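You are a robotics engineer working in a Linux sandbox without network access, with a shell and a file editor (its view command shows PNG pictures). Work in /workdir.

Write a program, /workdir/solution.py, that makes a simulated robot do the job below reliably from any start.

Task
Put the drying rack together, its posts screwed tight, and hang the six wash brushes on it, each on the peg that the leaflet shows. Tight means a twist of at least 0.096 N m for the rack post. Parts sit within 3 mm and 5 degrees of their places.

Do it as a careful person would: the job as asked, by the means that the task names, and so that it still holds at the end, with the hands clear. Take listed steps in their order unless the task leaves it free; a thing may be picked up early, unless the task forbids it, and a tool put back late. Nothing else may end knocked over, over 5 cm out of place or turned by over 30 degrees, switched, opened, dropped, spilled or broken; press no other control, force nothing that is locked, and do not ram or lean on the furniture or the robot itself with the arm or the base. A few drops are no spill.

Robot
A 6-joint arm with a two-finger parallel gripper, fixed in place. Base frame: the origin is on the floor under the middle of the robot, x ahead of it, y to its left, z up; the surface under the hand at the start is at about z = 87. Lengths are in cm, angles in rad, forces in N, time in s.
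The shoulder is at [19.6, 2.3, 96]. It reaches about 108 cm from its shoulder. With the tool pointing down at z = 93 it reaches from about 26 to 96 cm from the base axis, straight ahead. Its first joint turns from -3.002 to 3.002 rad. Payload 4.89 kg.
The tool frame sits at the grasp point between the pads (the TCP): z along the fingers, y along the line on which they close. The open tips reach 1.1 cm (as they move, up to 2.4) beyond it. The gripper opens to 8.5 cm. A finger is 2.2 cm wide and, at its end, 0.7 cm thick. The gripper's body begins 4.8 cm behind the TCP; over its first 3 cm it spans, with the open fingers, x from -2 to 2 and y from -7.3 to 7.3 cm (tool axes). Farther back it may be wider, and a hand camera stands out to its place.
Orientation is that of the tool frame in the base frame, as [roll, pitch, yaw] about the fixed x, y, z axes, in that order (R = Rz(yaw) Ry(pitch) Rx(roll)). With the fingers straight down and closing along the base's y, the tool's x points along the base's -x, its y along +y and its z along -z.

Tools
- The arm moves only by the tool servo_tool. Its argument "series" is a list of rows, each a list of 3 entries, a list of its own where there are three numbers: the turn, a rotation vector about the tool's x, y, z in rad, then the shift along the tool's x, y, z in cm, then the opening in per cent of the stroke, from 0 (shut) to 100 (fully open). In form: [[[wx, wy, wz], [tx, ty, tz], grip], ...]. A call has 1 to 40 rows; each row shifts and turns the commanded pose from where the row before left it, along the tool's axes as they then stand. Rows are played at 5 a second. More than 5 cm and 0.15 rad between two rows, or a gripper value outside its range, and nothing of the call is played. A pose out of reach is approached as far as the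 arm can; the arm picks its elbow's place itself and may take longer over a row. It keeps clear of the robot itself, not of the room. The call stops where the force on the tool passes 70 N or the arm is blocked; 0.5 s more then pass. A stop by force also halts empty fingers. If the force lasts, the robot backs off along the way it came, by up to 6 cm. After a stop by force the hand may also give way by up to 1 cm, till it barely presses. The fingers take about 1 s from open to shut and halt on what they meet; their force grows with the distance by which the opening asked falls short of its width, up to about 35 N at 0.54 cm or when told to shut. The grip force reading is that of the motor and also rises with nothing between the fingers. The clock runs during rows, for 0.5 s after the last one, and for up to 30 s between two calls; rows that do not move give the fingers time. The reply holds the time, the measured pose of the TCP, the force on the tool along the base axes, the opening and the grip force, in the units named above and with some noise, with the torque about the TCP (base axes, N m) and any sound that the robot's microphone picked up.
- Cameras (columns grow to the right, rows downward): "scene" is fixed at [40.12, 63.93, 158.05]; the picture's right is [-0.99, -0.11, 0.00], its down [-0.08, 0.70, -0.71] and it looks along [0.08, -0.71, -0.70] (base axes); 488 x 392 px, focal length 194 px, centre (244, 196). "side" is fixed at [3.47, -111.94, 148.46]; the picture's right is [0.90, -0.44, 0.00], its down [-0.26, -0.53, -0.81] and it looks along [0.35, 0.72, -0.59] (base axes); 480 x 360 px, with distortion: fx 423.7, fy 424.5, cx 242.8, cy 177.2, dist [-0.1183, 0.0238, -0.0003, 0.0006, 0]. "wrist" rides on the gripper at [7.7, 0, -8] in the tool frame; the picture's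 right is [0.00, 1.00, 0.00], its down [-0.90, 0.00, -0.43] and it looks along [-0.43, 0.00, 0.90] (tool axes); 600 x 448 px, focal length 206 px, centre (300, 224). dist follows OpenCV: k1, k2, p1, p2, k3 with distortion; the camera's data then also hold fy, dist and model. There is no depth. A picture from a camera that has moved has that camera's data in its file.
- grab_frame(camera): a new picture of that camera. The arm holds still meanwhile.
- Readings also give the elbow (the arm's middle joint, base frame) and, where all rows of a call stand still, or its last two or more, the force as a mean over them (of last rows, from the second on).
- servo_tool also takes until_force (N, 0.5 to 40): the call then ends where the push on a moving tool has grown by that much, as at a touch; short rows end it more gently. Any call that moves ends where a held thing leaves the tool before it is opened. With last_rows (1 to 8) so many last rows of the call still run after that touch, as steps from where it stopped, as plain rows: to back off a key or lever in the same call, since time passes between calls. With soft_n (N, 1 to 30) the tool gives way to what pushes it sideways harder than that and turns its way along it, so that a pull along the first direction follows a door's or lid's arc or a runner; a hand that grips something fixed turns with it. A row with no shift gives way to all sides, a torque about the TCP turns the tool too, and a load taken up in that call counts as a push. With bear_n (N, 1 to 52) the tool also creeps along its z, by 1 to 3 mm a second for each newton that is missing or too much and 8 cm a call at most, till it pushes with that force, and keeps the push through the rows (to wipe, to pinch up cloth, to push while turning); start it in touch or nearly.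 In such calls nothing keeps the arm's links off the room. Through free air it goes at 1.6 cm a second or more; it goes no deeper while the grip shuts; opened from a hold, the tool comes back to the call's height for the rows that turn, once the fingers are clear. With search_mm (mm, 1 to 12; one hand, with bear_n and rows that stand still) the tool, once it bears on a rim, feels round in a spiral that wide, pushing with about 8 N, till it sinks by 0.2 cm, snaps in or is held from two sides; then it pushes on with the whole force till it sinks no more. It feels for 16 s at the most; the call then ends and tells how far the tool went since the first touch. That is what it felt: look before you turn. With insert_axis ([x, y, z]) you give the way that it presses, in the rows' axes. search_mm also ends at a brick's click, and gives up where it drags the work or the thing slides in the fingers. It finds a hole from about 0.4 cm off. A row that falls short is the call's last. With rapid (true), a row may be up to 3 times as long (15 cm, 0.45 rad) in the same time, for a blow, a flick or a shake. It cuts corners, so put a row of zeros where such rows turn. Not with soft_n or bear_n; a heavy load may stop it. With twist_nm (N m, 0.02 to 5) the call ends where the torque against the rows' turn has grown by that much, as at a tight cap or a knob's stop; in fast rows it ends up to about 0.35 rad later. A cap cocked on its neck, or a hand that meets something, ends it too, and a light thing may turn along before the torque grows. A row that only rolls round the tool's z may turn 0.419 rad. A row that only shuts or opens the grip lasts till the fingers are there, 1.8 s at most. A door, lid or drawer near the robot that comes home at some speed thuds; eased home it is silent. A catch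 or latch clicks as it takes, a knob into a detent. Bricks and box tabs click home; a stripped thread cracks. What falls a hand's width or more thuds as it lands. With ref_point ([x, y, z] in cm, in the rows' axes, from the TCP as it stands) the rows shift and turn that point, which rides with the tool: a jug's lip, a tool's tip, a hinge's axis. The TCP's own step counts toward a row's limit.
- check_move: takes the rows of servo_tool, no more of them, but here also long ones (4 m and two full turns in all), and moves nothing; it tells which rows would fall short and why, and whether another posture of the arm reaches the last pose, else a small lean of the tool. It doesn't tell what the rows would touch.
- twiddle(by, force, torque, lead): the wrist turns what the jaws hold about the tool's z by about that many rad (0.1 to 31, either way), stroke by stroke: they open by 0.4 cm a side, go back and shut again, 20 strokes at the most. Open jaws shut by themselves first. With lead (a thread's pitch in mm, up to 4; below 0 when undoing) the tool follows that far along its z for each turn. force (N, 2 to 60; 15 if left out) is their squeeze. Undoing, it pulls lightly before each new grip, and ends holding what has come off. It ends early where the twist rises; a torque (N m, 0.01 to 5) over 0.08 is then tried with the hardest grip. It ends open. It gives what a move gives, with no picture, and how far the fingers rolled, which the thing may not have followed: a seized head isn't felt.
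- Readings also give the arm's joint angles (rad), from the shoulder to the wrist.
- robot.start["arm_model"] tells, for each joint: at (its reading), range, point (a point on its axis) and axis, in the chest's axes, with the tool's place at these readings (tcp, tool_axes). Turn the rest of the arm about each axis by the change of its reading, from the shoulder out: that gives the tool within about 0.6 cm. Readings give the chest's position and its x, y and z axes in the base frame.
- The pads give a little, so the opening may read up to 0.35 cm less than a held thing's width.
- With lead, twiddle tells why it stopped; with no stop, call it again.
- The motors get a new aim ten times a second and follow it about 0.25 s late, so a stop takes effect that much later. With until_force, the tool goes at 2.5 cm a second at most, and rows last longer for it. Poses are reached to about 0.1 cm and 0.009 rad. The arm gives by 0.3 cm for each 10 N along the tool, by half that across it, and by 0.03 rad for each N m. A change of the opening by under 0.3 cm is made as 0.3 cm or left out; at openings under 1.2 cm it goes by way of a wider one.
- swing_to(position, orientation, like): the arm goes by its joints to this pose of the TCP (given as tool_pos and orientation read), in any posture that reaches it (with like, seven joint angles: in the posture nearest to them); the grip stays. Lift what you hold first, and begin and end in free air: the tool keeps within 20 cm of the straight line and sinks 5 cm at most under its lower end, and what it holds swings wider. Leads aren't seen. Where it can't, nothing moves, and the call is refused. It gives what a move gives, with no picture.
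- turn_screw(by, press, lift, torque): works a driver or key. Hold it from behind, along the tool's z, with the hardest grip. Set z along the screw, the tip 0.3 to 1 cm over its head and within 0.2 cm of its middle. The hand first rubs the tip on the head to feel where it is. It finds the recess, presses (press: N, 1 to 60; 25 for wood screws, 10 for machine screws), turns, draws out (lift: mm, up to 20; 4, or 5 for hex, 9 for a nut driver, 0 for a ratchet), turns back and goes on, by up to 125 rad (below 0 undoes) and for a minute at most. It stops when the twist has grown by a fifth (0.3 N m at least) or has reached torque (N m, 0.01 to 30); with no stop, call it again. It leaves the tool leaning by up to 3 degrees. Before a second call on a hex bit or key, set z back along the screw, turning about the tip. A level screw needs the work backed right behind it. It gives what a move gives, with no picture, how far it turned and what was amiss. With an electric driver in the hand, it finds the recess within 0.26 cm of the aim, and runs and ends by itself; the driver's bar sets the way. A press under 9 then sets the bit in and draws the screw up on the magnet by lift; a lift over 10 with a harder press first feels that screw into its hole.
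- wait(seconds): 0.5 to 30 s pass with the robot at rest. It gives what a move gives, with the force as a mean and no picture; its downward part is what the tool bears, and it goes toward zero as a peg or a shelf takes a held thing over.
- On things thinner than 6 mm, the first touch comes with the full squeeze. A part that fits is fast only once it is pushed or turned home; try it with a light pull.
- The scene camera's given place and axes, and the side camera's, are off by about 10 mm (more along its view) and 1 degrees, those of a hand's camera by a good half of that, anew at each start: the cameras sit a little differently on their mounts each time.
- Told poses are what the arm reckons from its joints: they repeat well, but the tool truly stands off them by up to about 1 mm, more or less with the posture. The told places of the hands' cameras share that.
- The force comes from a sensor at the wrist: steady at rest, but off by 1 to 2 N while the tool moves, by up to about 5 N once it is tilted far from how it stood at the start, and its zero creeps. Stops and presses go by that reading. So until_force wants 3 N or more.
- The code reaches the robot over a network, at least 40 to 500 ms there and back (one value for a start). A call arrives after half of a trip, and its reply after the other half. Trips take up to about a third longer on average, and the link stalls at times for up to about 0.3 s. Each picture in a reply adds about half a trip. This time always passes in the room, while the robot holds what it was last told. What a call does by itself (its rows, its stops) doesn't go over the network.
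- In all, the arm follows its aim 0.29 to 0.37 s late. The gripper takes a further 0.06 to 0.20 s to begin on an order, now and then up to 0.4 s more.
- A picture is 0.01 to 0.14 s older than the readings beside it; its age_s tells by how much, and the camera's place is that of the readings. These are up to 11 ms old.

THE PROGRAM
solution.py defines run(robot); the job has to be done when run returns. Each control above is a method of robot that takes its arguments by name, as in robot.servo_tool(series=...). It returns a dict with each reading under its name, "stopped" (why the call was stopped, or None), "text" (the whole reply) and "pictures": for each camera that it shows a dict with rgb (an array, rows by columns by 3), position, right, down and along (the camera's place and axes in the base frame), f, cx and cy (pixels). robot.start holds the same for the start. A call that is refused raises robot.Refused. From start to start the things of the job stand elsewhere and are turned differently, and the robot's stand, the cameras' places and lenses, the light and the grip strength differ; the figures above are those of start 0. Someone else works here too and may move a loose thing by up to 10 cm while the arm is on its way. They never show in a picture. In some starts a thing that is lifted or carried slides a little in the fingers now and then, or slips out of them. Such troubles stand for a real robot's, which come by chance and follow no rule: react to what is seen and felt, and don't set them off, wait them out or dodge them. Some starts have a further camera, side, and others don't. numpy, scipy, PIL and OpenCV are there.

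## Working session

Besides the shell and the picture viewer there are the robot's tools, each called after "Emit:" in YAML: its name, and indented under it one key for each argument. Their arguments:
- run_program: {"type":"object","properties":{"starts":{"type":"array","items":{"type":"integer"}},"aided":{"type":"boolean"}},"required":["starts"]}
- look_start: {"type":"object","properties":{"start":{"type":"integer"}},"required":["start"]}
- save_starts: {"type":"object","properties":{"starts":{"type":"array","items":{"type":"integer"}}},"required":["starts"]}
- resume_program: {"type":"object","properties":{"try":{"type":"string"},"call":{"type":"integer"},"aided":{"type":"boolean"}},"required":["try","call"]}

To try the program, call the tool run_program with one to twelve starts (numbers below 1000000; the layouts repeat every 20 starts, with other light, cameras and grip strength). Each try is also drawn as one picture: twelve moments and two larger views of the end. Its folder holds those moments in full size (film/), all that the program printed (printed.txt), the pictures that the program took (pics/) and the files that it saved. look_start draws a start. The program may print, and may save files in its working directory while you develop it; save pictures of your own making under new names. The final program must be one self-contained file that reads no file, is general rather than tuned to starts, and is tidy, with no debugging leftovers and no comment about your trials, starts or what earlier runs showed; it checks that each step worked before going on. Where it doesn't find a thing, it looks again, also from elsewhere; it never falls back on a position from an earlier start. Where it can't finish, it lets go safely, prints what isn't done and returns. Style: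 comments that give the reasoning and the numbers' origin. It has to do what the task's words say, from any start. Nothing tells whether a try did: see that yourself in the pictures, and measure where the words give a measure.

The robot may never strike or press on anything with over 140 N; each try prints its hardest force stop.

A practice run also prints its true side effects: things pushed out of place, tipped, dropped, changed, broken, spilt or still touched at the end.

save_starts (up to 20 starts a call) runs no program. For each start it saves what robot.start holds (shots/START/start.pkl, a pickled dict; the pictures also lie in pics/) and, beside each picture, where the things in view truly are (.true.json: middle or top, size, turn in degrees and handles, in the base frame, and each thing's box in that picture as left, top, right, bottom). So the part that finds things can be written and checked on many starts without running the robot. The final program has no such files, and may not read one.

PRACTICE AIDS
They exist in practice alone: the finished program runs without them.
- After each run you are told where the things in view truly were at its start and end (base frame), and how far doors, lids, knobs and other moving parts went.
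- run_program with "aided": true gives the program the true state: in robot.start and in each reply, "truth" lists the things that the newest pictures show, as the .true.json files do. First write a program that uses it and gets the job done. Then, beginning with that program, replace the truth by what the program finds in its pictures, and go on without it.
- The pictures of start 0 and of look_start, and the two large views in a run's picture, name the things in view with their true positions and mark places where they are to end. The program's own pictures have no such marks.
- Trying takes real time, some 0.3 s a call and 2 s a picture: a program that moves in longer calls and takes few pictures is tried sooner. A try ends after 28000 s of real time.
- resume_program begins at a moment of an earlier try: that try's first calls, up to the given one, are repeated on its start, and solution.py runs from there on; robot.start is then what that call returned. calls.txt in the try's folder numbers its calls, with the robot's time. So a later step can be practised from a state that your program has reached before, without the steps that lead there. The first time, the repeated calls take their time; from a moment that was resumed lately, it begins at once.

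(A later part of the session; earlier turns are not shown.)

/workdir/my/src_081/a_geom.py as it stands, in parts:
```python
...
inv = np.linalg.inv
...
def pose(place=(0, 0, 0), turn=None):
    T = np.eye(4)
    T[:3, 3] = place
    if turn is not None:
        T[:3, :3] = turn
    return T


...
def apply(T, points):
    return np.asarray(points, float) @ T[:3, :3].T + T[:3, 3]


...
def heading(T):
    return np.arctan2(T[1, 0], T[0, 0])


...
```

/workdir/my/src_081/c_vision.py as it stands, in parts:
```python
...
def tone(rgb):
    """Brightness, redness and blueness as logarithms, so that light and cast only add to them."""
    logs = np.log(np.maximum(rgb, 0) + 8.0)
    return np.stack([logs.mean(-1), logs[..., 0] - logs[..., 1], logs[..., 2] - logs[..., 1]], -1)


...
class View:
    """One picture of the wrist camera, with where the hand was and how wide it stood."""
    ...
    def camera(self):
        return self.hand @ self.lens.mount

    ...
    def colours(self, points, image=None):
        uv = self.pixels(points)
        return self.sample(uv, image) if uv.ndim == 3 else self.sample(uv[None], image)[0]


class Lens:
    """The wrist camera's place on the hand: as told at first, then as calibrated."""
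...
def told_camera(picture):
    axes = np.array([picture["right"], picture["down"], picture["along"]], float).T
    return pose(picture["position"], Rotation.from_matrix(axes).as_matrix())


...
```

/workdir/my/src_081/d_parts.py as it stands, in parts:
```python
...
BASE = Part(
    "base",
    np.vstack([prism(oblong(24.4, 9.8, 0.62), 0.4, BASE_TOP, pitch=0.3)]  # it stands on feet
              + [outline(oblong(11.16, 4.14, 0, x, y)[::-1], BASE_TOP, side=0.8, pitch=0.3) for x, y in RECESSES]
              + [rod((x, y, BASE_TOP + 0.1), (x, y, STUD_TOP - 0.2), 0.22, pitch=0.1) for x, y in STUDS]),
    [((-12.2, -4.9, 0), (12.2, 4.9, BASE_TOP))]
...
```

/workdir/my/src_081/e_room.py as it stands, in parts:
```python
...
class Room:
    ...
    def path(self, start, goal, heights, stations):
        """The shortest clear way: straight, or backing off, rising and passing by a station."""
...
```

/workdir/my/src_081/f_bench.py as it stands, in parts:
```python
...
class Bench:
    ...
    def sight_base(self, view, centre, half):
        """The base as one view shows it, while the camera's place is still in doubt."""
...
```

```bash
cd /workdir && cat src/g_job.py | head -330
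```

```text
# ---------------------------------------------------------------------------------------------
# Handling: taking a thing, bringing it to its seat, and letting go.
# ---------------------------------------------------------------------------------------------
class Handler(Bench):
    """A berth is a list of poses that a thing is to go through, the last being its seat."""

    def drawn_back(self, T, distance):
        """The pose drawn back along the fingers. Where the arm is too short for that, the hand leans."""
        back = T @ shift(z=-distance)
        for away in (0.0, 0.1, 0.2):
            leaning = pose(back[:3, 3]) @ self.outward(back[:3, 3], away) @ pose(turn=back[:3, :3])
            q = self.arm.chain.joints(leaning)
            if q is not None and q[2] > 0.4:
                break
        return leaning

    def free_grips(self, thing, T, grips):
        """The grips that the hand can take on a thing at T; tight ones come last."""
        grips = [grip for grip in grips if (T @ grip.T)[2, 2] < -0.6]  # from above, within 53 degrees
        rooms = {width: self.room(thing, width=width, loaded=False) for width in {grip.opening for grip in grips}}
        gaps = [min(rooms[grip.opening].gap(T @ grip.T, self.drawn_back(T @ grip.T, grip.clear)), 0.4)
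                for grip in grips]
        return [grips[k] for k in np.argsort(np.negative(gaps), kind="stable") if gaps[k] > 0.12]

    def rough_grips(self, thing):
        """Grips from above, all along a flat thing, however it lies."""
        part, frame, grips = thing.part, level(0, 0, self.table, heading(thing.T)), []
        places = part.edges.place
        for along, deep in itertools.product(part.middle[0] + 1.9 * np.array([0, 1, -1, 2, -2, 3, -3]), (True, False)):
            piece = apply(inv(frame) @ thing.T, places[np.abs(places[:, 0] - along) < 1.1])  # what the pads cover
            if np.abs(along - part.middle[0]) < np.ptp(places[:, 0]) / 2 - 0.8:
                (x, y, z), (_, width, height) = (piece.min(0) + piece.max(0)) / 2, np.ptp(piece, axis=0)
                tips = (x, y, max(z - 0.25 - deep * min(height / 2, 1.0), 0.13))
                grips += [Grip(tips, width, round(width + 1.2, 1), lean, flip, frame=inv(thing.T) @ frame, rough=True)
                          for lean in (*LEANS, 0.7, -0.7) for flip in FLIPS]
        return grips

    def berth_for(self, thing, grip, hold, berths, reserve=0.0):
        """The first of the berths at which the hand has room to bring the thing and to draw back."""
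        room = self.room(thing, width=grip.opening, loaded=False)
        room.reserve = reserve
        for k, berth in enumerate(berths):
            hands = [T @ hold for T in berth]
            if room.gap(*hands, self.drawn_back(hands[-1], grip.clear)) > reserve:
                return k
        return None

    def serving(self, thing, grips, berths):
        """The grips that serve at a berth; first those that leave play for a slide in the fingers."""
        return (grip for reserve in (0.1, 0.02) for grip in grips
                if self.berth_for(thing, grip, grip.T, berths, reserve) is not None)

    def approach(self, T, grips):
        """Bring the open hand before a thing at T, for the first of these grips that a way leads to."""
        for grip in grips:
            if abs(self.arm.width - grip.opening) > 0.25:
                self.arm.fingers(grip.opening)
            way = self.way_to(self.drawn_back(T @ grip.T, grip.clear))
            if way:
                self.arm.go(*way)
                return grip
        return None

    def take(self, thing, berths, grips=None):
        """Grip a thing, if possible in a way that serves at a berth, after a last close look."""
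        name, free = thing.part.name, self.free_grips(thing, thing.T, grips or thing.part.grips)
        rough = self.free_grips(thing, thing.T, self.rough_grips(thing)) if thing in self.flat else []
        choice = [grip for kind in (self.serving(thing, free, berths), free, rough)
                  for grip in sorted(kind, key=thing.tried.count)]
        choice.sort(key=lambda grip: sum(norm(grip.place - place) < 1.1 for place in thing.missed))
        grip = self.approach(thing.T, choice)
        if grip is None:
            thing.lost = True
            self.drag_clear(thing)
            raise Trouble("the fingers can't get at the %s as it lay" % name)
        thing.tried.append(grip)  # a further try takes another grip, and so has another view
        view = self.snap()
        found = self.measure(thing, thing.T, [view], IN_PLANE)
        if not found.good:  # the height of a thing that fell is known only to 0.2 cm
            found = self.measure(thing, thing.T, [view], (0.4, 0.15, 0.01, 0.04))
        if not found.good:
            thing.lost = True
            raise Trouble("the %s is not where it was" % name)
        self.settle(thing, found.T)
        at = thing.T @ grip.T
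        thing.missed.append(grip.place)
        if self.room(thing, width=grip.opening).gap(at) < 0.05:
            raise Trouble("the %s lies too close to something for this grip" % name)
        thing.lost, thing.tight = True, False  # until it is in the hand: a failed grip may shift it
        self.arm.go(self.drawn_back(at, grip.clear - 1.0), stride=1.0)
        if self.arm.feel(at, 6.0, stride=0.5) and apart(self.arm.T, at) > 0.3:
            raise Trouble("the fingers met something %.1f cm before the %s" % (apart(self.arm.T, at), name))
        self.shut_hand(thing, grip)

    def drag_clear(self, thing):
        """Draw a lying thing sideways, away from what it lies against, with the finger tips resting
        on it. A post rolls under them and goes half as far, so they start as far back as they can."""
        part, along = thing.part, thing.T[:3, np.argmax(thing.part.size)]
        if thing is self.base or abs(along[2]) > 0.5:
            return
        top = apply(thing.T, part.edges.place)[:, 2].max() + tip_reach(self.arm.fingers(1.4))
        room, side = self.room(thing), unit(np.cross(along, Z))
        away = max((side, -side), key=lambda way: room.distances(
            frame_points(part.blocks(pose(1.5 * way) @ thing.T)))[1:].min())
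        for back, flip in itertools.product((0.7, 0.0), FLIPS):
            at = pose(np.r_[thing.middle[:2], top] - back * away) @ hand_turn(bearing(away) + flip)
            drag = pose((1.8 + 2 * back) * away)
            way = room.gap(at, drag @ at) > -0.05 and self.way_to(raised(at, 1.5))
            if way:
                self.arm.go(*way)
                self.arm.feel(raised(at, self.table + tip_reach(1.4) - top), 4.0)
                pressed = raised(self.arm.T, -0.15)
                self.arm.play(self.arm.route([pressed, drag @ pressed], stride=0.15), settle=3)
                return self.lift(3.0)

    def shut_hand(self, thing, grip):
        width = self.arm.fingers(grip.shut)
        if grip.rough and width > 0.3:
            grip.width = width
        if abs(width - grip.width) > 0.35:
            self.arm.fingers(grip.opening)
            raise Trouble("the fingers shut to %.1f cm on the %s" % (width, thing.part.name))
        self.held, self.grip, self.hold = thing, grip, inv(thing.T) @ self.arm.T
        thing.lost, thing.seat, thing.missed = False, None, []

    def lift(self, height):
        self.arm.go(raised(self.arm.aim, height), stride=0.7)

    def lift_off(self, height):
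        """Lift the held thing off its place. It can slide in the fingers and stay behind, on its pin
        or among its neighbours, so before it is carried it is looked at, and lifted by what it lacks."""
        def lowest():
            return apply(self.held.T, self.held.part.edges.place)[:, 2].min()

        wanted = lowest() + height
        self.lift(height)
        for _ in range(0 if self.grip.rough else 3):
            self.regard_held(self.snap())
            if lowest() > wanted - 0.5:
                break
            self.lift(wanted - lowest())

    def hold_lost(self):
        """Whether the held thing is gone. The pads' give makes a held thing read up to 0.35 cm narrower."""
        return self.arm.emptied or self.arm.width < self.grip.width - 0.35

    def open_hand(self):
        self.held.T, self.held.lost, self.held = self.arm.T @ inv(self.hold), True, None
        self.arm.fingers(self.grip.opening)

    def let_go(self):
        self.open_hand()
        self.arm.go(self.drawn_back(self.arm.aim, self.grip.clear), stride=1.0)

    def regard_held(self, view):
        """See how the thing sits in the fingers: it can slide along the pads and turn between them.
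        So near the camera a long slide is beyond one fit's reach, and is tried step by step downward."""
        if self.hold_lost():
            raise Trouble("it slipped out of the fingers")
        T, pads = view.hand @ inv(self.hold), self.hold @ shift(z=1.5)
        guesses = [(T, (0.15, 0.06, 0.05, 0.006, 0.015, 0.01))]
        guesses += [(raised(T, -drop), (0.25, 0.08, 0.3, 0.01, 0.025, 0.02)) for drop in np.arange(0.2, 3, 0.5)]
        guesses += [(T, (far, 0.1, far, 0.015, 0.2 * far, 0.02)) for far in (0.5, 1.2, 2.5)]
        found = self.follow(self.held, [view], guesses, pads)
        if not found.good:  # its heavy end may have swung down
            guesses += [(raised(T @ pads @ spin(Y, angle) @ inv(pads), -drop), (0.4, 0.2, 0.4, 0.04, 0.08, 0.04))
                        for angle in (0.15, -0.15, 0.3, -0.3, 0.45, -0.45) for drop in (0.0, 0.5)]
            found = self.follow(self.held, [view], guesses, pads)
        if found.score < 0.4:
            name = self.held.part.name
            self.set_down()
            raise Trouble("the %s can't be made out in the fingers" % name)
        self.held.T, self.hold = found.T, inv(found.T) @ view.hand

    def regard_host(self, host, views):
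        """See where the base or the rail is now. True if it is seen."""
        base, rail = self.base, self.rail
        if host is base:
            found = self.follow(base, views, [(base.T, (far, 0, 0, 0.08 * far)) for far in (0.08, 0.3, 1.0)])
            if found.good:
                self.settle(base, found.T)
            return found.good
        # The whole rack tells where its rail is, even if the fingers hide that. The rail itself
        # tells how far the brushes have tipped it: it can go the whole way at one touch.
        rack = self.measure(base, base.T, views, (0.2, 0.2, 0.1, 0.004, 0.004, 0.01), RAIL_SEAT)
        guesses = [(rack.T @ rail.seat, (0.03, 0.03, 0.02, 0.02, 0.001, 0.002))]
        guesses += [(rack.T @ tipped_seat(tip), (0.03, 0.06, 0.12, 0.02, 0.001, 0.002))
                    for tip in np.linspace(0, RAIL_PLAY, 3)]
        found = self.follow(rail, views, guesses, SHOULDER_FRONT)
        if rack.good or found.good:
            rail.T = found.T
            rail.seat = tipped_seat(np.clip(step_between(rack.T @ RAIL_SEAT, found.T)[3], 0, RAIL_PLAY))
        return rack.good or found.good

    def bring(self, thing, host, seats, stand_offs, lift, low_over=None, **pace):
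        """Bring a thing to the last stand-off before one of its seats on the host, and return that
        seat. At each stand-off one view shows both the thing and the host, so that the errors of
        the camera and of the arm cancel."""
        def berths():
            return [[host.T @ shift(*offset) @ seat for offset in [*stand_offs, (0, 0, 0)]] for seat in seats]

        if not self.held:
            self.take(thing, berths())
            self.lift_off(lift)
        k = None if self.grip.rough else self.berth_for(thing, self.grip, self.hold, berths())
        if k is None:
            self.set_down(lambda T: any(self.serving(thing, self.free_grips(thing, T, thing.part.grips), berths())))
            raise Trouble("the %s has to be taken another way" % thing.part.name)
        if low_over is not None and (self.arm.T @ inv(self.hold))[2, 3] < self.table + 6:
            # Carry it low over the table, and raise it only in front of the rack.
            via = self.base.T @ low_over @ self.hold
            if self.room().gap(via) > 0.5 and self.way_to(via):
                self.travel(via)
        last = len(stand_offs) - 1
        for stage in [*range(last + 1), last, last]:
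            self.travel(berths()[k][stage] @ self.hold, **pace)
            view = self.snap()
            self.regard_held(view)
            # A hand on its side, as it stands a fallen post up, sees too little of the base to doubt it.
            if not self.regard_host(host, [view]) and (host is self.rail or lean(view.hand @ DOWN) < 0.9):
                self.base.lost = True
                raise Trouble("the %s is not where it was" % host.part.name)
            error = step_between(berths()[k][stage], thing.T)
            if stage == last and norm(error[:3]) < 0.25 and norm(error[3:]) < 0.03:
                break
        self.arm.go(berths()[k][last] @ self.hold, stride=0.5)
        # The arm's least turn, 0.009 rad, moves a post's foot by 0.13 cm: make up for it by a shift.
        for _ in range(2):
            error = np.array(stand_offs[last]) - self.offset(host, seats[k])
            if norm(error) > 0.07:
                self.arm.go(pose(host.T[:3, :3] @ error) @ self.arm.aim)
        return seats[k]

    def offset(self, host, seat):
        """Where the held thing is, from its seat, in the host's axes."""
        return (inv(host.T) @ self.arm.T @ inv(self.hold))[:3, 3] - seat[:3, 3]

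    def lower(self, seat, enough):
        """Lower the held thing onto its seat on the base, by feel. If it stops higher than `enough`
        it bears on a rim: then rub it round in small circles till it drops in, or take it up again."""
        start, high = self.arm.aim, self.offset(self.base, seat)[2]
        bottom = raised(start, -high - 0.5)
        for radius in (0.0, 0.2, 0.35, 0.5):  # friction takes 0.1 cm off each
            if radius:
                pressed = raised(start, self.arm.T[2, 3] - start[2, 3] - 0.17)  # the arm gives this much at 5 N
                self.arm.play([shift(x, y) @ pressed for x, y in circle(0, 0, radius)[::2]] + [pressed])
            self.arm.feel(bottom, 9.0, stride=0.2)
            high = self.offset(self.base, seat)[2]
            if high < enough:
                return
        self.arm.go(start, stride=0.5)
        raise Trouble("the %s stopped %.1f cm over its seat" % (self.held.part.name, high))

    def set_down(self, serves=lambda T: True):
        """Lay the held thing on a free patch of table, if possible in a pose that serves."""
        part, rough, room = self.held.part, self.grip.rough, self.room(width=self.grip.opening)
        poses = [level(x, y, 0, yaw + np.pi / 2) @ pose(-apply(rest, part.middle) * (1, 1, 0)) @ rest
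                 for rest in (part.rests[0], np.eye(4)) for y in (-13, -17, -10, -20, -1)
                 for x in (0, -5, 5, -10, 10) for yaw in ROUND]
        # Other people's things lie to the right of the patch where the parts were laid out.
        poses = [self.desk @ T for T in poses if apply(T, part.edges.place)[:, 0].max() < 13.5]
        rolled = spin(X, np.arctan2(*self.held.T[2, 1:3]) if rough else 0.0)  # the fingers stay upright
        hands = [(T, room.grounded(T @ rolled @ self.hold, self.table + 0.1)) for T in poses]
        gaps = [room.gap(hand, raised(hand, 3), hand @ shift(z=-5)) * (hand[2, 2] < -0.6) for _, hand in hands]
        ample = 3.0 if rough else 1.2  # half of it will do, if need be
        roomy = [hands[k] for k in np.argsort(np.less(gaps, ample), kind="stable") if gaps[k] > ample / 2]
        for _, hand in itertools.chain((pair for pair in roomy if serves(pair[0])), roomy):
            way = self.way_to(raised(hand, 3))
            if way:
                self.arm.go(*way)
                self.arm.feel(raised(hand, -1.5), 4.0)
                return self.ease_over() if rough and self.arm.width < part.size[2] + 0.3 else self.let_go()
        raise Trouble("there is no room to lay the %s down" % part.name)

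    def ease_over(self):
        """Let go of a thing that stands on edge, and tip it onto its flat side with one finger.
        That finger rises as it pushes, or the thing would only slide along."""
        thing = self.held
        self.open_hand()
        start = self.room().grounded(self.arm.aim, self.table + thing.part.size[2] + 0.15)
        push = (self.grip.opening / 2 + thing.part.size[2] + 0.3) * (0.4 * Z - unit(thing.T[:3, 2] * (1, 1, 0)))
        self.arm.go(start, pose(push) @ start, pose(push + 4 * Z) @ start, stride=0.4)

    def recover(self):
        """After trouble: note if the held thing is gone, and bring empty fingers clear."""
        self.arm.aim = self.arm.T.copy()
        if self.held and self.hold_lost():
            self.open_hand()
        room, back = self.room(), self.drawn_back(self.arm.aim, 5.0)
        if not self.held and room.gap(self.arm.aim) < 1.0 and room.gaps(back)[0] is not None:
            self.arm.play(self.arm.route([back], stride=1.0))

    def empty_hand(self):
        """Put down what the hand still holds: on a free patch, or else on whatever lies below it."""
        try:
            if self.held:
                self.set_down()
        except Trouble:
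            self.recover()
            if self.held:
                self.arm.feel(raised(self.arm.aim, self.table - self.arm.aim[2, 3]), 4.0, stride=0.5)
                self.let_go()


# ---------------------------------------------------------------------------------------------
# The job.
# ---------------------------------------------------------------------------------------------
TWIST = 0.15  # N m: the task's 0.096 and half as much again, for the noise of the wrist's sensor
CARRY = 2.6  # cm: the base just passes over the loose parts, and can't tip or fall far


class Job(Handler):
    def know(self, thing):
        """Make sure of the base's place, and of this thing's."""
        for one in (self.base, thing):
            if one.lost:
                self.find(one)

    def seated(self, thing, seat):
        """Whether a thing, where it was last seen, is within the task's 3 mm of a seat on the base."""
        if thing.seat is None and thing is not self.held and not thing.lost:
            if thing.part.astray(thing.T, self.base.T @ seat) < 0.3:
                thing.seat = seat
        return thing.seat is not None

    def confirm(self, thing, seat, views, doubt=IN_PLANE):
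        """Check in these views that a thing that was just let go is on its seat on the base."""
        self.settle(thing, self.base.T @ seat)  # there it would hide some of the base
```

```bash
cd /workdir && cat tools/replay.py tools/data.py | head -120; cat > tools/t140.py <<'EOF'
"""Replay the first sweep views of a run through sight_base."""
import sys,json,glob,pickle,importlib,cv2,numpy as np
sys.path.insert(0,'/workdir'); sys.path.insert(0,'/workdir/my')
S=importlib.import_module(sys.argv[1])
np.set_printoptions(precision=2,suppress=True,linewidth=200)
MOUNT=S.pose((7.7,0,-8),S.Rotation.from_matrix(np.array([[0,1,0],[-0.9,0,-0.43],[-0.43,0,0.9]]).T).as_matrix())
def load(f):
    j=json.load(open(f[:-4]+'.json')); j['rgb']=cv2.imread(f)[...,::-1].copy(); return j
class R:
    start=pickle.load(open(sorted(glob.glob('/workdir/shots/*/start.pkl'))[0],'rb'))
for f in sys.argv[2:]:
    p=load(f); cam=S.told_camera(p); lens=S.Lens(MOUNT)
    view=S.View(p,cam@S.inv(MOUNT),8.5,lens)
    b=S.Bench(R); b.lens=lens
    eye,along=view.camera[:3,3],view.camera[:3,2]
    found=b.sight_base(view,eye+along*(b.table-eye[2])/along[2],45)
    if found.T is None: print(f,'none'); continue
    paint=S.apply(found.T,S.BASE.paint)
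    t=np.median(S.tone(view.colours(paint)),0)
    print(f[-24:],found.T[:3,3],'yaw %.0f'%np.degrees(S.heading(found.T)),'score %.2f like %.2f merit %.2f n %d'%(found.score,found.likeness,found.merit,found.count),'wood',view.wood,'paint',t,'tint',t-view.wood)
EOF
python3 tools/t140.py final_081 runs/082_start483/pics/{004,007,010,013,086,088,093}_wrist.png
```

```text
from t101 import *
class Replay:
    """Rebuild the calibration of a clean run from its pictures."""
    def __init__(s,run,x,y,yaw,last=27):
        s.run=run; s.job=job=job_for(int(run.split('start')[1]))
        p=pic(run,0); j=open('/workdir/runs/%s/pics/000_wrist.json'%run)
        s.numbers=sorted(int(f.split('/')[-1][:3]) for f in glob.glob('/workdir/runs/%s/pics/*_wrist.png'%run))
        T0=level(x,y,86.97,np.radians(yaw)); job.set_desk(T0)
        views=[s.V(n) for n in s.numbers if 6<n<=last]
        k=[(v,job.sight_base(v,job.base.middle,16)) for v in views]; k=[p for p in k if p[1].merit>.55]
        T,_=calibrate(job.lens,T0,k); job.settle(job.base,T); job.lens.doubt_px=4
        k=job.sight_again(views,.2); T,n=calibrate(job.lens,raised(T,86.97-T[2,3]),k,.01); job.set_desk(T); s.T=T
        print(run,'agree',n,len(k),'mount',step_between(job.lens.told,job.lens.mount),T[:3,3],np.degrees(heading(T)).round(1))
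    def V(s,n,w=8.5):
        p=pic(s.run,n); v=View(p,told_camera(p)@inv(s.job.lens.told),w,s.job.lens); v.n=n; return v
def cached(run,*a,**k):
    import os
    f='/workdir/my/cal_%s.pkl'%run
    if not os.path.exists(f):
        r=Replay(run,*a,**k); pickle.dump((r.job.lens.mount,r.T),open(f,'wb')); return r
    r=Replay.__new__(Replay); r.run=run; r.job=job_for(int(run.split('start')[1]))
    r.job.lens.mount,r.T=pickle.load(open(f,'rb')); r.job.lens.doubt_px=4; r.job.set_desk(r.T); return r
from dev import *
import json
RUNS=['011_start1','011_start2','011_start6','011_start10','011_start11','011_start12','014_start23','014_start30','014_start35','014_start36']
def views_of(L,run):
    S=pickle.load(open('/workdir/runs/'+run+'/shots.pkl','rb'))
    s=S[0]; told=np.linalg.inv(L['pose'](s['p'],s['R']))@L['told_camera'](s['pic'])
    lens=L['Lens'](told); V=[]; th={}
    for s in S:
        H=L['pose'](s['p'],(L['told_camera'](s['pic'])@np.linalg.inv(told))[:3,:3])
        v=L['View'](s['pic'],H,s['gw'],lens); v.tag=s['tag']; V.append(v)
        for t in s['truth'] or []: th[(t['name'],tuple(t['centre']))]=t
    return V,lens,list(th.values())
SZ={"red": (3.4, 15.1), "yellow": (3.0, 14.7), "green": (2.6, 14.3),"blue": (2.2, 13.9), "white": (1.8, 13.5), "black": (1.4, 13.1)}
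def true_poses(L,th):
    level,shift=L['level'],L['shift']; out={}
    for t in th:
        n=t['name']; c=t['centre']; y=np.radians(t.get('yaw',0))
        def add(k,T): out.setdefault(k,[]).append(T)
        if n=='drying rack base': add('base',level(*c[:2],87,y))
        if n=='drip dish': add('dish',level(*c[:2],87,y))
        if n=='peg rail': add('rail',level(*c[:2],87,y)@shift(0,1.55,0))
        if n=='post holder': add('holder',level(*c[:2],87,y))
        if n=='brush rest': add('rest',level(*c[:2],87,y))
        if n=='rack post': add('post',level(*c[:2],88.2,0))
        if 'wash' in n: k=n.split()[0]; add(k,level(*c[:2],88.55,y+np.pi/2)@shift(SZ[k][1]/2-.94))
    return out
rt483/pics/004_wrist.png [ 46.09 -70.25  87.19] yaw -100 score 0.85 like 0.26 merit 0.41 n 401 wood [ 5.21  0.29 -0.31] paint [ 4.46  0.28 -0.25] tint [-0.74 -0.01  0.06]
rt483/pics/007_wrist.png [ 46.13 -70.73  87.42] yaw -100 score 0.81 like 0.34 merit 0.50 n 449 wood [ 4.99  0.32 -0.33] paint [ 4.29  0.28 -0.26] tint [-0.71 -0.04  0.07]
rt483/pics/010_wrist.png [ 46.16 -71.08  87.83] yaw -100 score 0.75 like 0.36 merit 0.50 n 341 wood [ 4.8   0.32 -0.34] paint [ 4.26  0.29 -0.26] tint [-0.53 -0.03  0.08]
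rt483/pics/013_wrist.png [ 46.16 -70.73  87.29] yaw -100 score 0.85 like 0.32 merit 0.49 n 471 wood [ 5.1   0.31 -0.32] paint [ 4.34  0.28 -0.26] tint [-0.76 -0.03  0.06]
rt483/pics/086_wrist.png [ 46.16 -70.76  87.27] yaw -100 score 0.83 like 0.32 merit 0.48 n 471 wood [ 5.14  0.31 -0.32] paint [ 4.39  0.28 -0.25] tint [-0.75 -0.03  0.07]
rt483/pics/088_wrist.png [ 46.15 -70.68  87.37] yaw -100 score 0.82 like 0.29 merit 0.44 n 472 wood [ 5.04  0.31 -0.32] paint [ 4.27  0.29 -0.26] tint [-0.78 -0.03  0.06]
rt483/pics/093_wrist.png [ 46.17 -70.73  87.28] yaw -100 score 0.84 like 0.31 merit 0.48 n 470 wood [ 5.12  0.31 -0.32] paint [ 4.35  0.28 -0.25] tint [-0.77 -0.03  0.07]
```

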